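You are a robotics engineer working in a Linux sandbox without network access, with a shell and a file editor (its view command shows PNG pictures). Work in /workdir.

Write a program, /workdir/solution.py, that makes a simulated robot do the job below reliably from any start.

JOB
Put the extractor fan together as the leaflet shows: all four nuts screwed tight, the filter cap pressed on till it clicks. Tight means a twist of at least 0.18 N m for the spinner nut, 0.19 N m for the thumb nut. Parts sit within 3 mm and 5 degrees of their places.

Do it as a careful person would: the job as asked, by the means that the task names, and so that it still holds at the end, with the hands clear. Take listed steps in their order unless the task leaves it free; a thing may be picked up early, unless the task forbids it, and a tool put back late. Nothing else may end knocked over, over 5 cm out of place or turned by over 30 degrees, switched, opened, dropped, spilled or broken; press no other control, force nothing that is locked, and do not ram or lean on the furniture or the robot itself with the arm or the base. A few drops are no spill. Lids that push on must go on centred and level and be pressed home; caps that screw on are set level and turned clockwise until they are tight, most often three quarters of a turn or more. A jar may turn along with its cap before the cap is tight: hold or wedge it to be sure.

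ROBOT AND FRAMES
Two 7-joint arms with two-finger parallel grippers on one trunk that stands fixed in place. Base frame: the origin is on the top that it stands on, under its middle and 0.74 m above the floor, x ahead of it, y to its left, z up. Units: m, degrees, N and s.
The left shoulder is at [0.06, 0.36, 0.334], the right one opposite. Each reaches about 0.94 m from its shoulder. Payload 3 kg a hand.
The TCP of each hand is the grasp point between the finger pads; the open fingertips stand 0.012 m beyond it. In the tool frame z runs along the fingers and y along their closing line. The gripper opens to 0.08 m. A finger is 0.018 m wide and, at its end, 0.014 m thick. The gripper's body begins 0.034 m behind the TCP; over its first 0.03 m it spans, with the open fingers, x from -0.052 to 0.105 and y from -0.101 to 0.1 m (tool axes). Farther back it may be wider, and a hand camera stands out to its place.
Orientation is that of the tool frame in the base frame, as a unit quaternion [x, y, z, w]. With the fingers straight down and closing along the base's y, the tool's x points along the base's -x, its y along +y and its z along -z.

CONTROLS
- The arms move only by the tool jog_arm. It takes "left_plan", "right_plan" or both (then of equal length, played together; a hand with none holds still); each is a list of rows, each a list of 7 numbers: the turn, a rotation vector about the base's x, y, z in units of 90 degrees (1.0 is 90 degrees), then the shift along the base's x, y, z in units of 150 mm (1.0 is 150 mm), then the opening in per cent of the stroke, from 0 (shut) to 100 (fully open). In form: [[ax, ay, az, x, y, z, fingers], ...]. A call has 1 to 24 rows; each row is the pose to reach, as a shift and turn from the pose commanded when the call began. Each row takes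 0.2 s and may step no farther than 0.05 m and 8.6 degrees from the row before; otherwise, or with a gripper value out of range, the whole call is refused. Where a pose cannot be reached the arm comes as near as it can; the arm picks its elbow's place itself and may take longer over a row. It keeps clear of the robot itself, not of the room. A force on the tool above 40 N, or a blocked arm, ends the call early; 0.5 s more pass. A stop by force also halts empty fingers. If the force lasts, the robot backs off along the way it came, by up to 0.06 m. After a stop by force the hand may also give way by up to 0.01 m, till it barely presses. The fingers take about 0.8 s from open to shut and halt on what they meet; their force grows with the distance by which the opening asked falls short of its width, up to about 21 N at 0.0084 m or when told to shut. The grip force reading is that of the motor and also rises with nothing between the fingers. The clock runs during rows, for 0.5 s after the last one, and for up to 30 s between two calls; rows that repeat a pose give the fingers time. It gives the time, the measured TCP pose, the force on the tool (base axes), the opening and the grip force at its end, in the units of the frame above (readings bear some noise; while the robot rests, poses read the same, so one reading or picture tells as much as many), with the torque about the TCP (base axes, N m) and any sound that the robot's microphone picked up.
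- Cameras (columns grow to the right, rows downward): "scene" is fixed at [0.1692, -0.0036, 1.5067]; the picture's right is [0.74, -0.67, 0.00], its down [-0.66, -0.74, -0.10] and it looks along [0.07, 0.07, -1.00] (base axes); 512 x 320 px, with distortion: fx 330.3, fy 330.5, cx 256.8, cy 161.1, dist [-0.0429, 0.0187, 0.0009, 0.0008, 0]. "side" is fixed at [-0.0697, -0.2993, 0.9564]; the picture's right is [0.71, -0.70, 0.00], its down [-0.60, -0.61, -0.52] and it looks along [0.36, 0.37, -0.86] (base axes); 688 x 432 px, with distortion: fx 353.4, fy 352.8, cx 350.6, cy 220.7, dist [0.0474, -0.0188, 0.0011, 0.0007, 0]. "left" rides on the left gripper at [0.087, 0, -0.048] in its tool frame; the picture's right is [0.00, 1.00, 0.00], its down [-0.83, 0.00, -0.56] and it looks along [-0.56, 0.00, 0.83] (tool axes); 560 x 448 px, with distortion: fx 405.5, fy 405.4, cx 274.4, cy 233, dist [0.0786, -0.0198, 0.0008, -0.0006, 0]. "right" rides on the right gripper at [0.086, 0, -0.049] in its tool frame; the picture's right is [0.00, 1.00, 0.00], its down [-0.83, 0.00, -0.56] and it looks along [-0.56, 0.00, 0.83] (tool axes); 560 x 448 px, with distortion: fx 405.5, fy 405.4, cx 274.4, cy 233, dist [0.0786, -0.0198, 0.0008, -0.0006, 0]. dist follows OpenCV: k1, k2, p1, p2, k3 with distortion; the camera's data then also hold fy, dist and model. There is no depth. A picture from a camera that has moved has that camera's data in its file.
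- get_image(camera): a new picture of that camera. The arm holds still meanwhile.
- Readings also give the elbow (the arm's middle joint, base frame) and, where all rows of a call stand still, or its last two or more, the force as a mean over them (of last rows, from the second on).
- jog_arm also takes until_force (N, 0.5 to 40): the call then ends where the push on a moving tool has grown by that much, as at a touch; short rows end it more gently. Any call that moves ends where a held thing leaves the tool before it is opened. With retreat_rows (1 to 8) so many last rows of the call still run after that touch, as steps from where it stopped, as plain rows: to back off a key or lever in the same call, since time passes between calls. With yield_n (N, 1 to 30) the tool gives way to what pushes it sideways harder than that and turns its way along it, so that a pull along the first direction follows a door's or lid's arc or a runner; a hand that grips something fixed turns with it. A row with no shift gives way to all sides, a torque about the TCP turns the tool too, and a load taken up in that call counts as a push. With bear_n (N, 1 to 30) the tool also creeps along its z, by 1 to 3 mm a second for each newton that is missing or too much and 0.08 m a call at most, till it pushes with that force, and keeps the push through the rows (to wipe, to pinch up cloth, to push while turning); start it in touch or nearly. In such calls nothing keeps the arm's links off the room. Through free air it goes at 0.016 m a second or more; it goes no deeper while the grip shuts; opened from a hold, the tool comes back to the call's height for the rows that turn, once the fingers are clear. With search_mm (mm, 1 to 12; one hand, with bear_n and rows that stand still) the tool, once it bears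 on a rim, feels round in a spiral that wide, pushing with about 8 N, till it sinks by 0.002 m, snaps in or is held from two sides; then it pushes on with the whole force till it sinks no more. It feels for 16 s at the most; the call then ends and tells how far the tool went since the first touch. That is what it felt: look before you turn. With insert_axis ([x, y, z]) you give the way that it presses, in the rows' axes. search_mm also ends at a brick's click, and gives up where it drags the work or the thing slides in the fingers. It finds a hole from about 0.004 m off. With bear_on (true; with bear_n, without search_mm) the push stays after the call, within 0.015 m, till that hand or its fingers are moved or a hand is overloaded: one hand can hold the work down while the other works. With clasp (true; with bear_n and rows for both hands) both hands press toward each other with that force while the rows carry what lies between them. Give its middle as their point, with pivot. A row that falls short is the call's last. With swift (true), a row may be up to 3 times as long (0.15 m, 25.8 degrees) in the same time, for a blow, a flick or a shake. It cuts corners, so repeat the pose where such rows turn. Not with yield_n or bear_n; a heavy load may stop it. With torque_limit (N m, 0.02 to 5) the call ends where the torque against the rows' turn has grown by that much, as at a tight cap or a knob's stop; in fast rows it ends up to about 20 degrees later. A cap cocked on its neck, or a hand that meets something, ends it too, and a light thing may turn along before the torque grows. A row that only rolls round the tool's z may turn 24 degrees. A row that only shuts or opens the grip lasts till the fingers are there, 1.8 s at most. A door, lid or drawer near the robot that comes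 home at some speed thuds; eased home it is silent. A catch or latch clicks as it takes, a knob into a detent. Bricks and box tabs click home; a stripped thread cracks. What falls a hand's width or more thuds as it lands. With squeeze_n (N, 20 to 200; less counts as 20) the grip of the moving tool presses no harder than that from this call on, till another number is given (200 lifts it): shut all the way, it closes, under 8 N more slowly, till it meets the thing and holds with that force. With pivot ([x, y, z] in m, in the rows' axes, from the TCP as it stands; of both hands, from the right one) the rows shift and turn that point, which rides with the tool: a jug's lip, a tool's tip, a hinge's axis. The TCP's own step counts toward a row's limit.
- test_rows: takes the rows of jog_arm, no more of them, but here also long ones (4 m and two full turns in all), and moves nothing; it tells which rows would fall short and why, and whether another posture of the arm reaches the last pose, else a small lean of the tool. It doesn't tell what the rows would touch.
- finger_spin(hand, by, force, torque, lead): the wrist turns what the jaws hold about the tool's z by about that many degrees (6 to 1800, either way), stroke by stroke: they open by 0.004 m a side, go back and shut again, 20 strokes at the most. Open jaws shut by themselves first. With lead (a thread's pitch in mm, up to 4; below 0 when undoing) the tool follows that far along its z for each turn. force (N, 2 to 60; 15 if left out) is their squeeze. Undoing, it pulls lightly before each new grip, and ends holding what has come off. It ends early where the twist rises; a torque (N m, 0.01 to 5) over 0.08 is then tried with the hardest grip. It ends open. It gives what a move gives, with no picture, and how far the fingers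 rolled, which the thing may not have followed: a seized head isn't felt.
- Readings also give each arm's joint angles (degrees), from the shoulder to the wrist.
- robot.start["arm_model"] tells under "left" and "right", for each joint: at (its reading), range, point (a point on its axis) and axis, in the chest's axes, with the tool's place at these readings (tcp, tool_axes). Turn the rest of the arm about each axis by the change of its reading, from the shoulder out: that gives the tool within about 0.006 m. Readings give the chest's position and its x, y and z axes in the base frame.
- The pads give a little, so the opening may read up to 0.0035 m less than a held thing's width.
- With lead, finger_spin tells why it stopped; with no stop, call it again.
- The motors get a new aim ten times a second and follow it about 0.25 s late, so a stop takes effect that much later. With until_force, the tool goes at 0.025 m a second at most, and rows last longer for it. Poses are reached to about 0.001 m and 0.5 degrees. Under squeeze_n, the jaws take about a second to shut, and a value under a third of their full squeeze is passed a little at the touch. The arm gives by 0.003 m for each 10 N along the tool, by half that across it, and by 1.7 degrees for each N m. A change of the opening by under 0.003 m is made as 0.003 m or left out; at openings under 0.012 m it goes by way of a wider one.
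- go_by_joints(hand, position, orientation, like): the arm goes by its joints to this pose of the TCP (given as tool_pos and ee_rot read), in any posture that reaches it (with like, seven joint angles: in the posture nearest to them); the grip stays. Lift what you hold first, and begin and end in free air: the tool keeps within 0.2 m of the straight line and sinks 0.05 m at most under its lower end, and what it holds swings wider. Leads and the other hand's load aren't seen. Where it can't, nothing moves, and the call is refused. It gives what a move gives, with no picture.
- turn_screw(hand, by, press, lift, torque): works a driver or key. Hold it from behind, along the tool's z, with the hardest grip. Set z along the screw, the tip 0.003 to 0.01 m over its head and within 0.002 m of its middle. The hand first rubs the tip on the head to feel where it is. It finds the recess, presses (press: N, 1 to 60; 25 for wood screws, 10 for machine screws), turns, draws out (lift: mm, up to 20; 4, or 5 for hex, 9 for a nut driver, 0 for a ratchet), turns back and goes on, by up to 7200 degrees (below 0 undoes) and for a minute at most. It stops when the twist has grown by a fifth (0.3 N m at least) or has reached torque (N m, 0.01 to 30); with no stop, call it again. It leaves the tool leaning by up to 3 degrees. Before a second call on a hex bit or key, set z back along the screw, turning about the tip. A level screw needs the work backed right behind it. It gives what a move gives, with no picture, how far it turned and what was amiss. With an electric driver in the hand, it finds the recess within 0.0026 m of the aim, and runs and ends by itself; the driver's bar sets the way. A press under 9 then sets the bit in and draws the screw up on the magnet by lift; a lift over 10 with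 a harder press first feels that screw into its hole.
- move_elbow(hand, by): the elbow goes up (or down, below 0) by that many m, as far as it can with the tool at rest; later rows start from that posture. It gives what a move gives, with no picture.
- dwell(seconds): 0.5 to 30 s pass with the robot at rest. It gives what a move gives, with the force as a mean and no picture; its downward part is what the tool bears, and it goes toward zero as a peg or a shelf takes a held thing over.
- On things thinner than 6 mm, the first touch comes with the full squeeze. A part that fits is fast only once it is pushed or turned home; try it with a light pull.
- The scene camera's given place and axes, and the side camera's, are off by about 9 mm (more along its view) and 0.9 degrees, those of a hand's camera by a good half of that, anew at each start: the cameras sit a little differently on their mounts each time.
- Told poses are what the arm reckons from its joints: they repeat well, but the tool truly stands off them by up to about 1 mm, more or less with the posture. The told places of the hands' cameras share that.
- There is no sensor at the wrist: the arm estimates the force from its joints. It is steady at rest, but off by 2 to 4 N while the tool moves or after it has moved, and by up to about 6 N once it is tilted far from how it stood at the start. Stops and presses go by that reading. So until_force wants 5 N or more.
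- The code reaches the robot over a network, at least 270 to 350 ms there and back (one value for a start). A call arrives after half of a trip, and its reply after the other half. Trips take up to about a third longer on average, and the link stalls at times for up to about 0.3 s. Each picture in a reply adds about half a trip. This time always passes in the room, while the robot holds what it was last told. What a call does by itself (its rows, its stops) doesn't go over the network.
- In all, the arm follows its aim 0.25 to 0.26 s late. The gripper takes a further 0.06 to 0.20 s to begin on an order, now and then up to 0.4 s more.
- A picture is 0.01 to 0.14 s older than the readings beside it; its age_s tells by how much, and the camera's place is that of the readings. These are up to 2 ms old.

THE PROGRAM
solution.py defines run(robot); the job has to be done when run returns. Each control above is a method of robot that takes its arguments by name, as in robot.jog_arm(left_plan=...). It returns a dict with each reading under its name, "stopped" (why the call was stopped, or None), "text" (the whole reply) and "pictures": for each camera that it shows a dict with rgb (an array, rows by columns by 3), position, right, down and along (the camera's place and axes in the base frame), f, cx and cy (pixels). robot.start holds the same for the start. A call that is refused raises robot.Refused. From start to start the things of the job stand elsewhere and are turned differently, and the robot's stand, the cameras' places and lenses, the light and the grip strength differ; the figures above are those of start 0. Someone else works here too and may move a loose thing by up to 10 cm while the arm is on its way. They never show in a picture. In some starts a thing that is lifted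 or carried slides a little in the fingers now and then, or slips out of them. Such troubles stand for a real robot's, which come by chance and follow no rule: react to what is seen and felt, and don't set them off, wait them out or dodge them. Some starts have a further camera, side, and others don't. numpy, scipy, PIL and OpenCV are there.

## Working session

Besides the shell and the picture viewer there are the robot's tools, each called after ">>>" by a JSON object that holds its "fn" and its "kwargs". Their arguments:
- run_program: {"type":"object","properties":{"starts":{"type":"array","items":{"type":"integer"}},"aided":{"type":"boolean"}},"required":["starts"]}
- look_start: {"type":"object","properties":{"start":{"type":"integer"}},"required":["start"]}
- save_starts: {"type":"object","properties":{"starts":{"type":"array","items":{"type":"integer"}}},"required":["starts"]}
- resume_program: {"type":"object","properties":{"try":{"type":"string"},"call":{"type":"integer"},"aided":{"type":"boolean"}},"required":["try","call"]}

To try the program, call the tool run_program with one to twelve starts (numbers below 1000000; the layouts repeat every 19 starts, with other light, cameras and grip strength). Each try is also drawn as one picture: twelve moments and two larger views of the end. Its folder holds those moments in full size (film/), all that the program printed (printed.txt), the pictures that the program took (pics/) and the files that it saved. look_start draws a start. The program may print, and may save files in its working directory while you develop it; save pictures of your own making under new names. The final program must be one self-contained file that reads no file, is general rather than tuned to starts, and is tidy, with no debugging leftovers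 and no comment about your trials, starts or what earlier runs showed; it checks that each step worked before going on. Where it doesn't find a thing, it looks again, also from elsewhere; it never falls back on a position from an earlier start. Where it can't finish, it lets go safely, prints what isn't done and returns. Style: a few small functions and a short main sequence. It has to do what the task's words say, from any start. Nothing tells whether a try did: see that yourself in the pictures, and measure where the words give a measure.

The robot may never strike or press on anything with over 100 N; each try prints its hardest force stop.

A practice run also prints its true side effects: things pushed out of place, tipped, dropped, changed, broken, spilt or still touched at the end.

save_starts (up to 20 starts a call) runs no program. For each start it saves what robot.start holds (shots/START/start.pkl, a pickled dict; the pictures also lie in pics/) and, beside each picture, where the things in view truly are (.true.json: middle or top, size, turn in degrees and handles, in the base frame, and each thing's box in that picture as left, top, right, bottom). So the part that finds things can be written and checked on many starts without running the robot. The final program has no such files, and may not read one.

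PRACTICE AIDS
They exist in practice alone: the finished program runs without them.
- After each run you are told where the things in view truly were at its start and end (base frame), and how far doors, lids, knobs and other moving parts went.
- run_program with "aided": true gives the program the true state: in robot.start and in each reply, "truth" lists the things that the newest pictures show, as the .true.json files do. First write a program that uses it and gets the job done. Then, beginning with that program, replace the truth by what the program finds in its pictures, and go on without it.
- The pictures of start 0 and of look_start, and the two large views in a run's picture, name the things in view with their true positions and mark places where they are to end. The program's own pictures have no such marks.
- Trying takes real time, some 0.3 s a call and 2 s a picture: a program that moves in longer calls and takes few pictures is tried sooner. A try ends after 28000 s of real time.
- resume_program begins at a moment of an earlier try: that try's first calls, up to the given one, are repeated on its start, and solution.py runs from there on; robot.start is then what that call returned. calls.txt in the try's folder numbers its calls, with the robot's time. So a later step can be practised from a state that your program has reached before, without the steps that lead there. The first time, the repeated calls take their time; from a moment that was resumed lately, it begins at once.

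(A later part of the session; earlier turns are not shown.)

View /workdir/tmp/a.png

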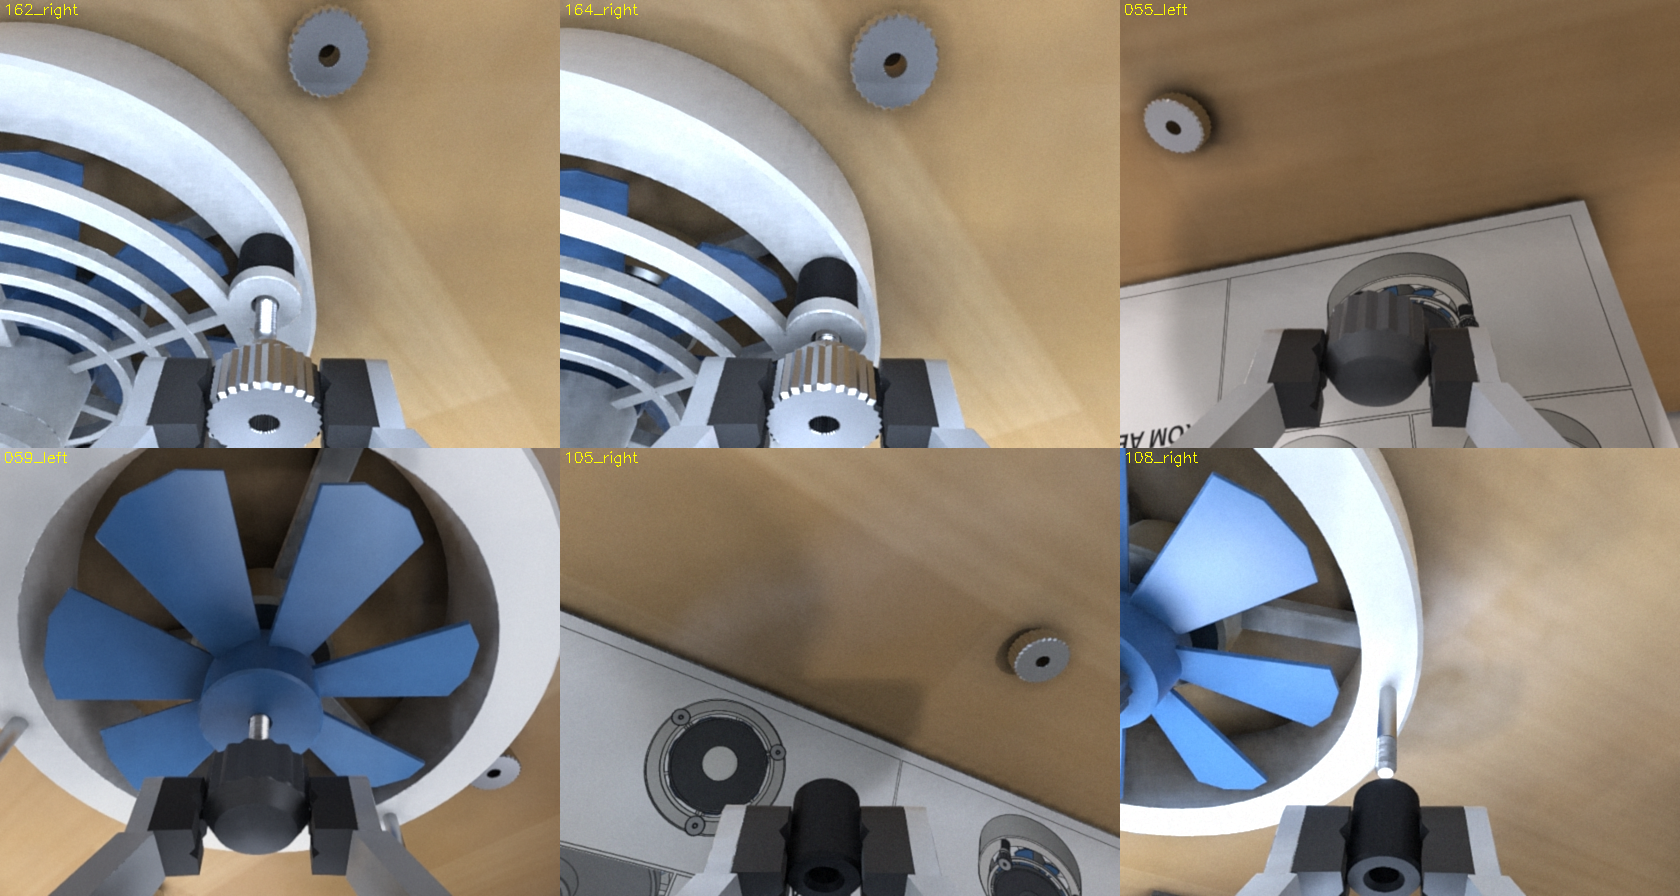

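>>> {"fn": "run_program", "kwargs": {"starts": [0,2,3,7,8,11]}}

```text
start 0: the program ran to its end; ended at 19 s after 14 calls; force stops 0; side effects: none; picture: runs/012_start0/film.png
truly, at the start (base frame, m): fan housing middle [0.276, 0.308, 0.042], turned -93.0 degrees; impeller middle [0.172, 0.104, 0.013], turned -100.0 degrees; rubber sleeve middle [0.422, 0.13, 0.01], turned -8.0 degrees; rubber sleeve middle [0.463, 0.149, 0.01], turned -143.0 degrees; rubber sleeve middle [0.422, 0.716, 0.01], turned -76.0 degrees; fan grille middle [0.184, 0.523, 0.015], turned 4.0 degrees; grease filter middle [0.131, -0.15, 0.009], turned 94.0 degrees; spinner nut middle [0.467, 0.342, 0.01], turned -79.0 degrees; thumb nut middle [0.433, 0.25, 0.008], turned -68.0 degrees; thumb nut middle [0.391, -0.239, 0.008], turned 111.0 degrees; thumb nut middle [0.437, 0.0, 0.008], turned -39.0 degrees; filter cap middle [0.362, 0.525, 0.009], turned 105.0 degrees; leaflet middle [0.62, 0.237, 0.133], turned -88.0 degrees; leaflet middle [0.624, -0.445, 0.133], turned -90.0 degrees
truly, at the end (base frame, m): fan housing middle [0.276, 0.308, 0.042], turned -93.0 degrees; impeller middle [0.172, 0.104, 0.013], turned -100.0 degrees; rubber sleeve middle [0.422, 0.13, 0.01], turned -8.0 degrees; rubber sleeve middle [0.463, 0.149, 0.01], turned -143.0 degrees; rubber sleeve middle [0.422, 0.716, 0.01], turned -76.0 degrees; fan grille middle [0.184, 0.523, 0.015], turned 4.0 degrees; grease filter middle [0.131, -0.15, 0.009], turned 94.0 degrees; spinner nut middle [0.467, 0.342, 0.01], turned -79.0 degrees; thumb nut middle [0.433, 0.25, 0.008], turned -68.0 degrees; thumb nut middle [0.391, -0.239, 0.008], turned 111.0 degrees; thumb nut middle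 [0.437, 0.0, 0.008], turned -39.0 degrees; filter cap middle [0.362, 0.525, 0.009], turned 105.0 degrees
r go[ 0.642 -0.076  0.42 ] t 1.5 p [ 0.6412 -0.0761  0.4195] err [-0.8 -0.2 -0.5] [0. 0. 0.] q [22. 16.  5. 84. -1. 80. 27.] F [-0.1, 0.6, -1.2] M [-0.11, -0.12, 0.04] w 0.08 0.0 
l go[0.525 0.449 0.42 ] t 2.9 p [0.5244 0.4482 0.4204] err [-0.6 -0.8  0.4] [-0.  -0.1  0. ] q [-11. -16.   0. 123.   0.  73. -11.] F [-0.3, 0.3, -3.1] M [-0.11, 0.03, -0.09] w 0.08 0.1 
r go[ 0.451 -0.277  0.42 ] t 5.4 p [ 0.4511 -0.2774  0.4201] err [-0.2 -0.6  0.1] [ 0.3 -0.3 -0.1] q [ 12.  -6.  -0. 110.   0. 109.  -0.] F [0.3, -0.2, -0.2] M [0.11, 0.01, 0.01] w 0.08 0.1 
l go[0.477 0.191 0.42 ] t 8.1 p [0.4766 0.1906 0.4202] err [-0.6 -0.8  0.2] [ 0.1 -0.  -0.1] q [  5.   3.  17. 100.  -1. 111.   1.] F [0.3, 1.0, -2.3] M [-0.08, 0.45, -0.04] w 0.08 0.1 
l go[0.535 0.427 0.42 ] t 10.8 p [0.5353 0.4273 0.4208] err [-0.   0.5  0.8] [-0.1 -0.3  0.2] q [-10.   9.   2.  92.   0. 113.   0.] F [2.2, 1.4, -2.9] M [-0.07, 0.47, 0.0] w 0.08 0.0 
l go[0.35  0.495 0.42 ] t 13.4 p [0.3492 0.4951 0.4201] err [-0.8 -0.1  0.1] [-0.  -0.2  0.1] q [-18. -20.  -6. 125.  -1. 109.   2.] F [0.3, 2.2, -2.3] M [-0.16, 0.38, 0.15] w 0.08 0.0 
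r go[ 0.432 -0.025  0.42 ] t 16.3 p [ 0.4315 -0.0249  0.4198] err [-0.1  0.5 -0.2] [-0.1 -0.1  0.1] q [ 28.  13.  16.  87.  -2. 114.   2.] F [0.4, 0.4, 0.0] M [0.12, -0.13, -0.07] w 0.08 0.0 
r go[0.285 0.064 0.42 ] t 18.6 p [0.2855 0.0637 0.4198] err [ 0.2 -0.1 -0.2] [-0.2 -0.2  0. ] q [ 39.  10.  25.  92.  -3. 113.   3.] F [-0.2, -0.3, -1.4] M [-0.03, -0.11, 0.01] w 0.08 0.1

start 2: the program ran to its end; ended at 20 s after 14 calls; force stops 0; side effects: none; picture: runs/012_start2/film.png
truly, at the start (base frame, m): fan housing middle [0.27, 0.273, 0.042], turned -179.0 degrees; impeller middle [0.135, 0.026, 0.013], turned 179.0 degrees; rubber sleeve middle [0.355, 0.579, 0.01], turned 139.0 degrees; rubber sleeve middle [0.497, 0.381, 0.01], turned -120.0 degrees; rubber sleeve middle [0.449, 0.368, 0.01], turned 90.0 degrees; fan grille middle [0.121, 0.539, 0.015], turned -60.0 degrees; grease filter middle [0.292, -0.198, 0.009], turned 145.0 degrees; spinner nut middle [0.429, 0.192, 0.01], turned 179.0 degrees; thumb nut middle [0.322, 0.133, 0.008], turned 111.0 degrees; thumb nut middle [0.538, -0.179, 0.008], turned -3.0 degrees; thumb nut middle [0.407, 0.143, 0.008], turned -174.0 degrees; filter cap middle [0.319, 0.432, 0.009], turned -7.0 degrees; leaflet middle [0.627, 0.24, 0.133], turned -89.0 degrees; leaflet middle [0.624, -0.445, 0.133], turned -90.0 degrees
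truly, at the end (base frame, m): fan housing middle [0.27, 0.273, 0.042], turned -179.0 degrees; impeller middle [0.135, 0.026, 0.013], turned 179.0 degrees; rubber sleeve middle [0.355, 0.579, 0.01], turned 139.0 degrees; rubber sleeve middle [0.497, 0.381, 0.01], turned -120.0 degrees; rubber sleeve middle [0.449, 0.368, 0.01], turned 90.0 degrees; fan grille middle [0.121, 0.539, 0.015], turned -60.0 degrees; grease filter middle [0.292, -0.198, 0.009], turned 145.0 degrees; spinner nut middle [0.429, 0.192, 0.01], turned 179.0 degrees; thumb nut middle [0.322, 0.133, 0.008], turned 111.0 degrees; thumb nut middle [0.538, -0.179, 0.008], turned -3.0 degrees; thumb nut middle [0.407, 0.143, 0.008], turned -174.0 degrees; filter cap middle [0.319, 0.432, 0.009], turned -7.0 degrees
r go[ 0.584 -0.115  0.42 ] t 1.3 p [ 0.5839 -0.1151  0.4196] err [-0.5  0.3 -0.4] [0. 0. 0.] q [ 20.   3.   5. 102.  -0.  75.  25.] F [-1.2, 1.2, -0.9] M [-0.17, -0.24, 0.15] w 0.0799 0.0 
l go[0.482 0.468 0.42 ] t 3.0 p [0.481  0.4686 0.4205] err [-0.6  0.2  0.5] [-0.  -0.1  0. ] q [-16. -23.   1. 129.   0.  73. -15.] F [-0.4, -1.3, 0.4] M [0.12, -0.17, 0.22] w 0.0799 0.1 
r go[ 0.451 -0.277  0.42 ] t 5.2 p [ 0.4514 -0.2762  0.42  ] err [0.1 0.6 0. ] [0.2 0.1 0.2] q [ 13.  -6.  -1. 110.   0. 110.  -0.] F [-0.8, 2.8, 1.2] M [-0.26, -0.04, 0.25] w 0.0799 0.2 
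l go[0.477 0.191 0.42 ] t 8.3 p [0.477  0.1911 0.4203] err [-0.2 -0.3  0.3] [ 0.1 -0.1 -0.3] q [  2.   3.  21. 100.  -1. 111.   1.] F [-0.9, -0.1, 0.3] M [0.03, -0.09, 0.11] w 0.0799 0.1 
l go[0.535 0.427 0.42 ] t 11.1 p [0.5354 0.4275 0.4201] err [0.1 0.7 0.1] [-0.2  0.1 -0.1] q [-13.   9.   6.  92.  -0. 113.   0.] F [1.1, 2.1, 1.0] M [-0.19, -0.12, 0.25] w 0.0799 0.1 
l go[0.35  0.495 0.42 ] t 13.9 p [0.3497 0.4954 0.4204] err [-0.3  0.2  0.4] [-0.1 -0.2 -0.1] q [-24. -20.  -1. 125.  -0. 109.   0.] F [-0.2, -0.9, -0.2] M [0.15, -0.03, -0.01] w 0.0799 0.0 
r go[ 0.432 -0.025  0.42 ] t 16.9 p [ 0.4314 -0.0247  0.4206] err [-0.2  0.7  0.6] [-0. -0.  0.] q [ 29.  13.  15.  87.  -2. 114.   2.] F [-1.3, 1.4, 0.0] M [-0.11, -0.25, 0.2] w 0.0799 0.0 
r go[0.285 0.064 0.42 ] t 19.3 p [0.2855 0.0637 0.4203] err [ 0.2 -0.1  0.3] [-0.1 -0.1  0.2] q [ 40.  10.  24.  92.  -3. 113.   3.] F [-0.4, 1.3, 1.3] M [-0.07, -0.27, -0.02] w 0.0799 0.1

start 3: the program ran to its end; ended at 19 s after 14 calls; force stops 0; side effects: none; picture: runs/012_start3/film.png
truly, at the start (base frame, m): fan housing middle [0.267, 0.223, 0.042], turned -7.0 degrees; impeller middle [0.172, -0.131, 0.013], turned 67.0 degrees; rubber sleeve middle [0.446, 0.345, 0.01], turned 144.0 degrees; rubber sleeve middle [0.441, 0.149, 0.01], turned 81.0 degrees; rubber sleeve middle [0.426, 0.408, 0.01], turned 92.0 degrees; fan grille middle [0.271, 0.485, 0.015], turned 41.0 degrees; grease filter middle [0.491, -0.239, 0.009], turned 90.0 degrees; spinner nut middle [0.444, 0.206, 0.01], turned 126.0 degrees; thumb nut middle [0.15, 0.043, 0.008], turned 61.0 degrees; thumb nut middle [0.353, -0.169, 0.008], turned -96.0 degrees; thumb nut middle [0.303, 0.029, 0.008], turned 180.0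 degrees; filter cap middle [0.501, 0.469, 0.009], turned 89.0 degrees; leaflet middle [0.614, 0.069, 0.133], turned -94.0 degrees
truly, at the end (base frame, m): fan housing middle [0.267, 0.223, 0.042], turned -7.0 degrees; impeller middle [0.172, -0.131, 0.013], turned 67.0 degrees; rubber sleeve middle [0.446, 0.345, 0.01], turned 144.0 degrees; rubber sleeve middle [0.441, 0.149, 0.01], turned 81.0 degrees; rubber sleeve middle [0.426, 0.408, 0.01], turned 92.0 degrees; fan grille middle [0.271, 0.485, 0.015], turned 41.0 degrees; grease filter middle [0.491, -0.239, 0.009], turned 90.0 degrees; spinner nut middle [0.444, 0.206, 0.01], turned 126.0 degrees; thumb nut middle [0.15, 0.043, 0.008], turned 61.0 degrees; thumb nut middle [0.353, -0.169, 0.008], turned -96.0 degrees; thumb nut middle [0.303, 0.029, 0.008], turned 180.0 degrees; filter cap middle [0.501, 0.469, 0.009], turned 89.0 degrees
r go[ 0.675 -0.138  0.42 ] t 1.3 p [ 0.6745 -0.1389  0.42  ] err [-0.2 -0.5  0. ] [ 0.1 -0.   0. ] q [16. 17.  5. 83. -1. 80. 21.] F [-0.8, -0.2, 1.1] M [-0.02, -0.17, -0.02] w 0.0799 0.1 
l go[0.527 0.263 0.42 ] t 2.7 p [0.5266 0.2626 0.4203] err [-0.4 -0.1  0.3] [0. 0. 0.] q [  5. -15.   6. 122.   2.  73.  10.] F [0.0, 0.8, -1.0] M [-0.23, 0.08, -0.12] w 0.0799 0.0 
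r go[ 0.451 -0.277  0.42 ] t 4.9 p [ 0.4516 -0.2768  0.4202] err [0.3 0.  0.2] [ 0.4 -0.3 -0.2] q [ 10.  -6.   2. 110.   0. 109.  -0.] F [-1.8, -0.7, 0.9] M [0.07, -0.26, 0.03] w 0.0799 0.1 
l go[0.477 0.191 0.42 ] t 7.5 p [0.4778 0.1915 0.4199] err [ 0.6  0.1 -0.1] [-0.  -0.   0.2] q [ 11.   3.  11.  99.  -0. 111.   1.] F [-0.3, -0.5, 0.3] M [-0.23, -0.21, -0.13] w 0.0799 0.0 
l go[0.535 0.427 0.42 ] t 10.1 p [0.535  0.4272 0.4192] err [-0.3  0.4 -0.8] [-0.3  0.   0.1] q [ -4.   9.  -4.  92.   1. 113.  -0.] F [-0.5, -0.6, 0.9] M [-0.12, -0.25, 0.12] w 0.0799 0.0 
l go[0.35  0.495 0.42 ] t 13.3 p [0.351  0.495  0.4201] err [ 1.  -0.2  0.1] [0.3 0.1 0. ] q [-12. -20. -11. 124.  -2. 109.   4.] F [0.8, 0.9, 0.2] M [-0.36, -0.1, -0.05] w 0.0799 0.0 
r go[ 0.432 -0.025  0.42 ] t 16.1 p [ 0.4311 -0.0253  0.4205] err [-0.5  0.1  0.5] [-0.2 -0.   0.2] q [ 26.  13.  18.  87.  -3. 115.   3.] F [-0.3, -0.2, -0.5] M [-0.03, -0.22, 0.11] w 0.0799 0.0 
r go[0.285 0.064 0.42 ] t 18.4 p [0.2853 0.0638 0.4199] err [-0.  -0.  -0.1] [-0.  -0.1 -0. ] q [ 37.  10.  28.  92.  -3. 113.   3.] F [0.9, 0.3, -0.4] M [-0.08, -0.09, 0.0] w 0.0799 0.1

start 7: the program ran to its end; ended at 19 s after 14 calls; force stops 0; side effects: none; picture: runs/012_start7/film.png
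truly, at the start (base frame, m): fan housing middle [0.203, 0.17, 0.042], turned -88.0 degrees; impeller middle [0.179, -0.091, 0.013], turned -41.0 degrees; rubber sleeve middle [0.43, 0.224, 0.01], turned 98.0 degrees; rubber sleeve middle [0.467, 0.283, 0.01], turned -150.0 degrees; rubber sleeve middle [0.428, 0.4, 0.01], turned -90.0 degrees; fan grille middle [0.242, 0.465, 0.015], turned -159.0 degrees; grease filter middle [0.272, -0.319, 0.009], turned -174.0 degrees; spinner nut middle [0.421, 0.169, 0.01], turned -141.0 degrees; thumb nut middle [0.362, -0.181, 0.008], turned 112.0 degrees; thumb nut middle [0.458, -0.173, 0.008], turned 128.0 degrees; thumb nut middle [0.484, -0.31, 0.008], turned -160.0 degrees; filter cap middle [0.526, 0.444, 0.009], turned -94.0 degrees; leaflet middle [0.605, 0.031, 0.133], turned -94.0 degrees; pot brush middle [0.335, -0.455, 0.041], turned -180.0 degrees; pump spring middle [0.25, -0.42, 0.013], turned -180.0 degrees; leaflet middle [0.624, -0.545, 0.133], turned -90.0 degrees
truly, at the end (base frame, m): fan housing middle [0.203, 0.17, 0.042], turned -88.0 degrees; impeller middle [0.179, -0.091, 0.013], turned -41.0 degrees; rubber sleeve middle [0.43, 0.224, 0.01], turned 98.0 degrees; rubber sleeve middle [0.467, 0.283, 0.01], turned -150.0 degrees; rubber sleeve middle [0.428, 0.4, 0.01], turned -90.0 degrees; fan grille middle [0.242, 0.465, 0.015], turned -159.0 degrees; grease filter middle [0.272, -0.319, 0.009], turned -174.0 degrees; spinner nut middle [0.421, 0.169, 0.01], turned -141.0 degrees; thumb nut middle [0.362, -0.181, 0.008], turned 112.0 degrees; thumb nut middle [0.458, -0.173, 0.008], turned 128.0 degrees; thumb nut middle [0.484, -0.31, 0.008], turned -160.0 degrees; filter cap middle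 [0.526, 0.444, 0.009], turned -94.0 degrees
r go[ 0.49  -0.198  0.42 ] t 1.7 p [ 0.4887 -0.1984  0.4204] err [-0.8 -0.1  0.4] [0. 0. 0.] q [ 15. -18.   5. 125.   2.  73.  19.] F [-0.2, -1.0, 0.9] M [0.14, 0.08, -0.03] w 0.0799 0.0 
l go[0.466 0.223 0.42 ] t 3.3 p [0.4662 0.2229 0.4205] err [ 0.3 -0.3  0.5] [-0.  -0.1  0. ] q [ 52. -27. -28. 130. -13.  75.  30.] F [2.0, -2.7, 1.7] M [0.18, 0.28, -0.2] w 0.0799 0.1 
r go[ 0.451 -0.277  0.42 ] t 5.2 p [ 0.4511 -0.2769  0.421 ] err [-0.2 -0.1  1. ] [ 0.2 -0.3 -0. ] q [ 13.  -6.  -1. 110.   0. 109.   0.] F [-1.8, -0.3, 0.8] M [0.08, -0.04, 0.03] w 0.0799 0.1 
l go[0.477 0.191 0.42 ] t 7.7 p [0.4774 0.1912 0.42  ] err [ 0.2 -0.2  0. ] [-0.3  0.   0.1] q [ 56.   4. -35. 100.   2. 111.  -2.] F [-1.1, -2.2, -1.8] M [0.1, -0.06, -0.35] w 0.0799 0.1 
l go[0.535 0.427 0.42 ] t 10.5 p [0.5355 0.4274 0.4199] err [ 0.2  0.6 -0.1] [-0.1  0.   0.1] q [ 37.  13. -51.  92.   6. 113.  -7.] F [1.5, -2.6, 0.5] M [0.16, -0.02, -0.29] w 0.0799 0.0 
l go[0.35  0.495 0.42 ] t 13.0 p [0.35   0.4945 0.4196] err [-0.  -0.7 -0.4] [ 0.2 -0.1 -0.2] q [ 30. -30. -45. 124. -11. 111.  20.] F [-0.1, -2.0, -0.7] M [0.17, 0.06, -0.31] w 0.0799 0.0 
r go[ 0.432 -0.025  0.42 ] t 15.9 p [ 0.4315 -0.0252  0.4196] err [-0.1  0.2 -0.4] [-0.   0.1  0.2] q [ 29.  13.  15.  87.  -2. 114.   2.] F [0.9, -0.7, 1.0] M [0.11, 0.08, -0.1] w 0.0799 0.1 
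r go[0.285 0.064 0.42 ] t 18.3 p [0.2849 0.0637 0.4198] err [-0.4 -0.1 -0.2] [-0.2  0.1  0.3] q [ 39.  10.  25.  92.  -3. 113.   3.] F [-0.9, -0.7, -0.3] M [0.21, 0.0, -0.11] w 0.0799 0.0

start 8: the program ran to its end; ended at 22 s after 14 calls; force stops 0; side effects: none; picture: runs/012_start8/film.png
truly, at the start (base frame, m): fan housing middle [0.361, 0.308, 0.042], turned -94.0 degrees; impeller middle [0.147, 0.095, 0.013], turned -174.0 degrees; rubber sleeve middle [0.461, 0.621, 0.01], turned -90.0 degrees; rubber sleeve middle [0.505, 0.644, 0.01], turned 45.0 degrees; rubber sleeve middle [0.421, 0.451, 0.01], turned -17.0 degrees; fan grille middle [0.11, 0.639, 0.015], turned 151.0 degrees; grease filter middle [0.188, -0.116, 0.009], turned 99.0 degrees; spinner nut middle [0.181, 0.28, 0.01], turned 48.0 degrees; thumb nut middle [0.342, 0.02, 0.008], turned 91.0 degrees; thumb nut middle [0.345, 0.144, 0.008], turned -113.0 degrees; thumb nut middle [0.467, 0.045, 0.008], turned -109.0 degrees; filter cap middle [0.384, 0.637, 0.009], turned -97.0 degrees; leaflet middle [0.614, 0.246, 0.133], turned -90.0 degrees; leaflet middle [0.624, -0.345, 0.133], turned -90.0 degrees
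truly, at the end (base frame, m): fan housing middle [0.361, 0.308, 0.042], turned -94.0 degrees; impeller middle [0.147, 0.095, 0.013], turned -174.0 degrees; rubber sleeve middle [0.461, 0.621, 0.01], turned -90.0 degrees; rubber sleeve middle [0.505, 0.644, 0.01], turned 45.0 degrees; rubber sleeve middle [0.421, 0.451, 0.01], turned -17.0 degrees; fan grille middle [0.11, 0.639, 0.015], turned 151.0 degrees; grease filter middle [0.188, -0.116, 0.009], turned 99.0 degrees; spinner nut middle [0.181, 0.28, 0.01], turned 48.0 degrees; thumb nut middle [0.342, 0.02, 0.008], turned 91.0 degrees; thumb nut middle [0.345, 0.144, 0.008], turned -113.0 degrees; thumb nut middle [0.467, 0.045, 0.008], turned -109.0 degrees; filter cap middle [0.384, 0.637, 0.009], turned -97.0 degrees
r go[0.569 0.039 0.42 ] t 1.3 p [0.5689 0.0391 0.42  ] err [-0.1 -0.   0. ] [0. 0. 0.] q [34. 16.  5. 84. -1. 80. 39.] F [-3.1, 0.0, -1.2] M [-0.02, -0.19, -0.02] w 0.08 0.0 
l go[0.448 0.5   0.42 ] t 2.8 p [0.4479 0.4998 0.4196] err [-0.5  0.  -0.4] [-0.1 -0.1 -0. ] q [-19. -27.  -1. 133.  -0.  74. -20.] F [1.2, -0.5, -1.4] M [0.11, -0.1, -0.1] w 0.08 0.1 
r go[ 0.451 -0.277  0.42 ] t 5.6 p [ 0.4513 -0.2766  0.4202] err [0.  0.2 0.2] [ 0.3  0.1 -0.1] q [ 17.  -6.  -5. 110.  -0. 110.   0.] F [-0.5, 2.9, 1.3] M [-0.13, 0.08, 0.02] w 0.08 0.1 
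l go[0.477 0.191 0.42 ] t 9.4 p [0.4771 0.1924 0.4202] err [-0.1  1.   0.2] [ 0.2 -0.   0.1] q [  0.   3.  22. 100.  -1. 111.   1.] F [1.5, 1.0, -0.7] M [0.02, 0.02, 0.17] w 0.08 0.0 
l go[0.535 0.427 0.42 ] t 12.9 p [0.5353 0.4257 0.4195] err [-0.  -1.1 -0.5] [ 0.3 -0.1  0.1] q [-14.   9.   7.  92.  -1. 113.   1.] F [0.6, 0.8, -1.3] M [0.04, 0.02, 0.05] w 0.08 0.0 
l go[0.35  0.495 0.42 ] t 15.5 p [0.3494 0.495  0.4192] err [-0.6 -0.2 -0.8] [-0.1 -0.1 -0.1] q [-26. -20.   0. 125.   0. 109.  -0.] F [0.5, 0.4, -0.2] M [0.2, -0.04, -0.14] w 0.08 0.1 
r go[ 0.432 -0.025  0.42 ] t 18.4 p [ 0.4318 -0.0242  0.42  ] err [0.2 1.2 0. ] [-0.4 -0.1 -0.1] q [ 32.  13.  11.  86.  -2. 115.   2.] F [-0.9, 0.3, 2.0] M [0.09, -0.1, -0.12] w 0.08 0.0 
r go[0.285 0.064 0.42 ] t 20.9 p [0.2855 0.0643 0.4201] err [0.2 0.5 0.1] [ 0.1  0.1 -0. ] q [ 43.  10.  21.  92.  -2. 113.   2.] F [-0.2, -0.6, 1.9] M [0.27, 0.09, -0.13] w 0.08 0.0

start 11: the program ran to its end; ended at 23 s after 14 calls; force stops 0; side effects: none; picture: runs/012_start11/film.png
truly, at the start (base frame, m): fan housing middle [0.321, 0.29, 0.042], turned 98.0 degrees; impeller middle [0.245, 0.084, 0.013], turned 176.0 degrees; rubber sleeve middle [0.361, 0.706, 0.01], turned 79.0 degrees; rubber sleeve middle [0.426, 0.584, 0.01], turned -19.0 degrees; rubber sleeve middle [0.394, 0.751, 0.01], turned -92.0 degrees; fan grille middle [0.265, 0.555, 0.015], turned 105.0 degrees; grease filter middle [0.344, -0.133, 0.009], turned -93.0 degrees; spinner nut middle [0.101, 0.079, 0.01], turned 27.0 degrees; thumb nut middle [0.498, -0.004, 0.008], turned -93.0 degrees; thumb nut middle [0.463, 0.097, 0.008], turned 134.0 degrees; thumb nut middle [0.586, -0.003, 0.008], turned 31.0 degrees; filter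 cap middle [0.542, 0.689, 0.009], turned -127.0 degrees; leaflet middle [0.618, 0.351, 0.133], turned -88.0 degrees; pot brush middle [0.335, -0.255, 0.041], turned 180.0 degrees; pump spring middle [0.25, -0.22, 0.013], turned 180.0 degrees; leaflet middle [0.624, -0.345, 0.133], turned -90.0 degrees
truly, at the end (base frame, m): fan housing middle [0.321, 0.29, 0.042], turned 98.0 degrees; impeller middle [0.245, 0.084, 0.013], turned 176.0 degrees; rubber sleeve middle [0.361, 0.706, 0.01], turned 79.0 degrees; rubber sleeve middle [0.426, 0.584, 0.01], turned -19.0 degrees; rubber sleeve middle [0.394, 0.751, 0.01], turned -92.0 degrees; fan grille middle [0.265, 0.555, 0.015], turned 105.0 degrees; grease filter middle [0.344, -0.133, 0.009], turned -93.0 degrees; spinner nut middle [0.101, 0.079, 0.01], turned 27.0 degrees; thumb nut middle [0.498, -0.004, 0.008], turned -93.0 degrees; thumb nut middle [0.463, 0.097, 0.008], turned 134.0 degrees; thumb nut middle [0.586, -0.003, 0.008], turned 31.0 degrees; filter cap middle [0.542, 0.689, 0.009], turned -127.0 degrees
r go[0.485 0.024 0.42 ] t 1.5 p [0.4845 0.0237 0.4205] err [-0.3 -0.5  0.5] [ 0.1 -0.1 -0. ] q [ 36.   2.   6. 103.  -0.  75.  42.] F [-1.4, 0.1, -0.9] M [0.01, -0.11, -0.07] w 0.08 0.1 
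l go[0.344 0.471 0.42 ] t 3.3 p [0.344  0.4715 0.4198] err [-0.5  0.1 -0.2] [-0.1 -0.   0.1] q [  7. -51. -21. 146. -16.  83.  -4.] F [0.2, 0.1, 0.4] M [-0.02, 0.14, -0.02] w 0.08 0.0 
r go[ 0.451 -0.277  0.42 ] t 6.0 p [ 0.4514 -0.2773  0.4201] err [ 0.1 -0.5  0.1] [ 0.3  0.1 -0.1] q [ 20.  -6.  -8. 110.  -0. 110.   0.] F [0.7, 0.4, -0.9] M [0.01, 0.05, -0.07] w 0.08 0.1 
l go[0.477 0.191 0.42 ] t 10.2 p [0.4769 0.1929 0.4202] err [-0.3  1.5  0.2] [-0.1  0.   0.1] q [ 27.   3.  -5. 100.   0. 111.  -0.] F [-0.3, 0.2, 1.3] M [-0.15, 0.12, -0.08] w 0.08 0.1 
l go[0.535 0.427 0.42 ] t 13.7 p [0.5357 0.4268 0.4204] err [ 0.4 -0.   0.4] [-0.2 -0.1 -0. ] q [  9.   9. -19.  92.   2. 113.  -2.] F [-0.9, -0.6, 0.9] M [0.06, 0.12, 0.02] w 0.08 0.1 
l go[0.35  0.495 0.42 ] t 16.4 p [0.3493 0.4955 0.4197] err [-0.7  0.3 -0.3] [-0.1 -0.2  0.1] q [  5. -22. -26. 125.  -5. 110.   8.] F [0.5, -1.3, 1.7] M [0.09, -0.02, -0.05] w 0.08 0.1 
r go[ 0.432 -0.025  0.42 ] t 20.2 p [ 0.4322 -0.0254  0.4199] err [ 0.6  0.  -0.1] [0.  0.3 0.1] q [ 35.  13.   8.  86.  -1. 115.   1.] F [-0.3, 0.8, -0.6] M [-0.08, 0.1, 0.06] w 0.08 0.0 
r go[0.285 0.064 0.42 ] t 22.6 p [0.2857 0.0638 0.4199] err [ 0.4 -0.  -0.1] [-0.1 -0.2  0. ] q [ 45.   9.  18.  92.  -2. 113.   2.] F [0.1, -0.7, -0.1] M [0.04, -0.05, -0.09] w 0.08 0.0
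```

```bash
cd /workdir; ls; ls dev runs; cat dev/base2.py; cat dev/e8.py
```

```text
dev
pics
runs
shots
solution.py
start0
tmp
dev:
base.py
base2.py
e1.py
e2.py
e3.py
e4.py
e5.py
e6.py
e7.py
e8.py
k.py
kin.py
meas.py
mont.py
pr.sh

runs:
002_start0
003_start0
004_start0
005_start0
006_start0
007_start0
008_start0
009_start0
010_start0
011_start0
012_start0
012_start11
012_start2
012_start3
012_start7
012_start8
import numpy as np
from scipy.spatial.transform import Rotation as R
np.set_printoptions(precision=4,suppress=True,linewidth=160)
SH={'left':np.array([0.06,0.36,0.334]),'right':np.array([0.06,-0.36,0.334])}
def tool(yaw,pitch=0): return R.from_euler('z',yaw,degrees=True)*R.from_quat([1,0,0,0])*R.from_euler('y',pitch,degrees=True)
class Arm:
    def __init__(s,robot,side):
        s.r=robot; s.side=side; s.read(robot.start); s.cp,s.cR=s.p,s.R; s.open=s.rep[side+'_opening']/0.08*100; s.mid=45 if side=='right' else -45
    def read(s,rep):
        s.rep=rep; s.p=np.array(rep[s.side+'_tool_pos']); s.R=R.from_quat(rep[s.side+'_ee_rot']); s.q=np.array(rep[s.side+'_joint angles'])
    def show(s,tag):
        r=s.rep; print(s.side[0],tag,'t',r['t'],'p',s.p,'err',((s.p-s.cp)*1000).round(1),np.degrees((s.R*s.cR.inv()).as_rotvec()).round(1),'q',s.q.round(),'F',r[s.side+'_ft_force'],'M',r[s.side+'_moment'],'w',r[s.side+'_opening'],r[s.side+'_finger_force'],[l[:90] for l in r['text'].split('\n') if not l.startswith(('left','right','chest','t:','stops so'))] or '')
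    def cyl(s,p,Rm):
        d=p-SH[s.side]; az=np.degrees(np.arctan2(d[1],d[0])); m=Rm.as_matrix(); yaw=np.degrees(np.arctan2(m[1,0],m[0,0]))
        return np.array([np.hypot(d[0],d[1]),az,p[2],(yaw-180-az-s.mid+180)%360-180+s.mid,np.degrees(np.arcsin(m[2,0]))])
    def pose(s,c):
        a=np.radians(c[1]); return np.array([SH[s.side][0]+c[0]*np.cos(a),SH[s.side][1]+c[0]*np.sin(a),c[2]]),tool(c[3]+180+c[1],c[4])
    def play(s,poses,tag='',**kw):
        for i in range(0,len(poses),24):
            ch=poses[i:i+24]
            rows=[[*((x[1]*s.cR.inv()).as_rotvec()/(np.pi/2)),*((x[0]-s.cp)/0.15),x[2] if len(x)>2 else s.open] for x in ch]
            s.read(s.r.jog_arm(**{s.side+'_plan':[list(map(float,r)) for r in rows]},**kw))
            s.cp,s.cR=ch[-1][:2]; s.open=rows[-1][6]
            if s.rep['stopped'] or 'bear_n' in kw:
                s.show(tag); s.cp,s.cR=s.p,s.R
                if s.rep['stopped']: return False
            else: s.show(tag)
        return True
    def go(s,p,roll=None,pitch=None,step=0.04,**kw):
        a=s.cyl(s.cp,s.cR); b=s.cyl(np.array(p,float),s.cR); b[3]=a[3] if roll is None else roll; b[4]=a[4] if pitch is None else pitch
        d=b-a; n=int(np.ceil(max(1e-6,np.linalg.norm([d[0],np.radians(d[1])*max(a[0],b[0]),d[2]])/step,np.hypot(d[1]+d[3],d[4])/8)))
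        return s.play([s.pose(a+d*i/n) for i in range(1,n+1)],f'go{np.round(p,3)}',**kw)
    def grip(s,w,**kw): s.play([(s.cp,s.cR,w/0.08*100)],'grip',**kw)
    def still(s,n=2,**kw): s.play([(s.cp,s.cR)]*n,f'still{kw}',**kw)
    def pic(s): return s.r.get_image(camera=s.side)
    def roll(s,to,dz=0,step=23.5,pre=None,post=None,**kw):
        a=s.cyl(s.cp,s.cR); d=to-a[3]; n=int(np.ceil(abs(d)/step)); w=s.open if pre is None else pre/0.0008
        P=[(*s.pose(a+np.array([0,0,dz,d,0])*i/n),w) for i in range(0 if pre is not None else 1,n+1)]
        if post is not None: P.append((*P[-1][:2],post/0.0008))
        return s.play(P,f'roll{to:.0f}',**kw)
def truth(robot,name,cam="right"):
    r=robot.get_image(camera=cam)
    out=[t for t in r['truth'] if t['name']==name]
    print('truth',name,[(t['centre'],t['yaw'],t['tilt']) for t in out],[(t['centre'],t['yaw']) for t in r['truth'] if t['name']=='fan housing']); return out
def run(robot):
    L=Arm(robot,'left'); A=Arm(robot,'right')
    def at(a,r,az,z): return [0.06+r*np.cos(np.radians(az)),SH[a.side][1]+r*np.sin(np.radians(az)),z]
    A.go([*A.p[:2],0.42]); L.go([*L.p[:2],0.42])
    A.go(at(A,0.40,12,0.42),0,34); A.pic()
    L.go(at(L,0.45,-22,0.42),0,34); L.pic()
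    L.go(at(L,0.48,8,0.42),0,34); L.pic()
    L.go(at(L,0.32,25,0.42),0,34); L.pic()
    A.go(at(A,0.50,42,0.42),0,34); A.pic()
    A.go(at(A,0.48,62,0.42),0,34); A.pic()
```

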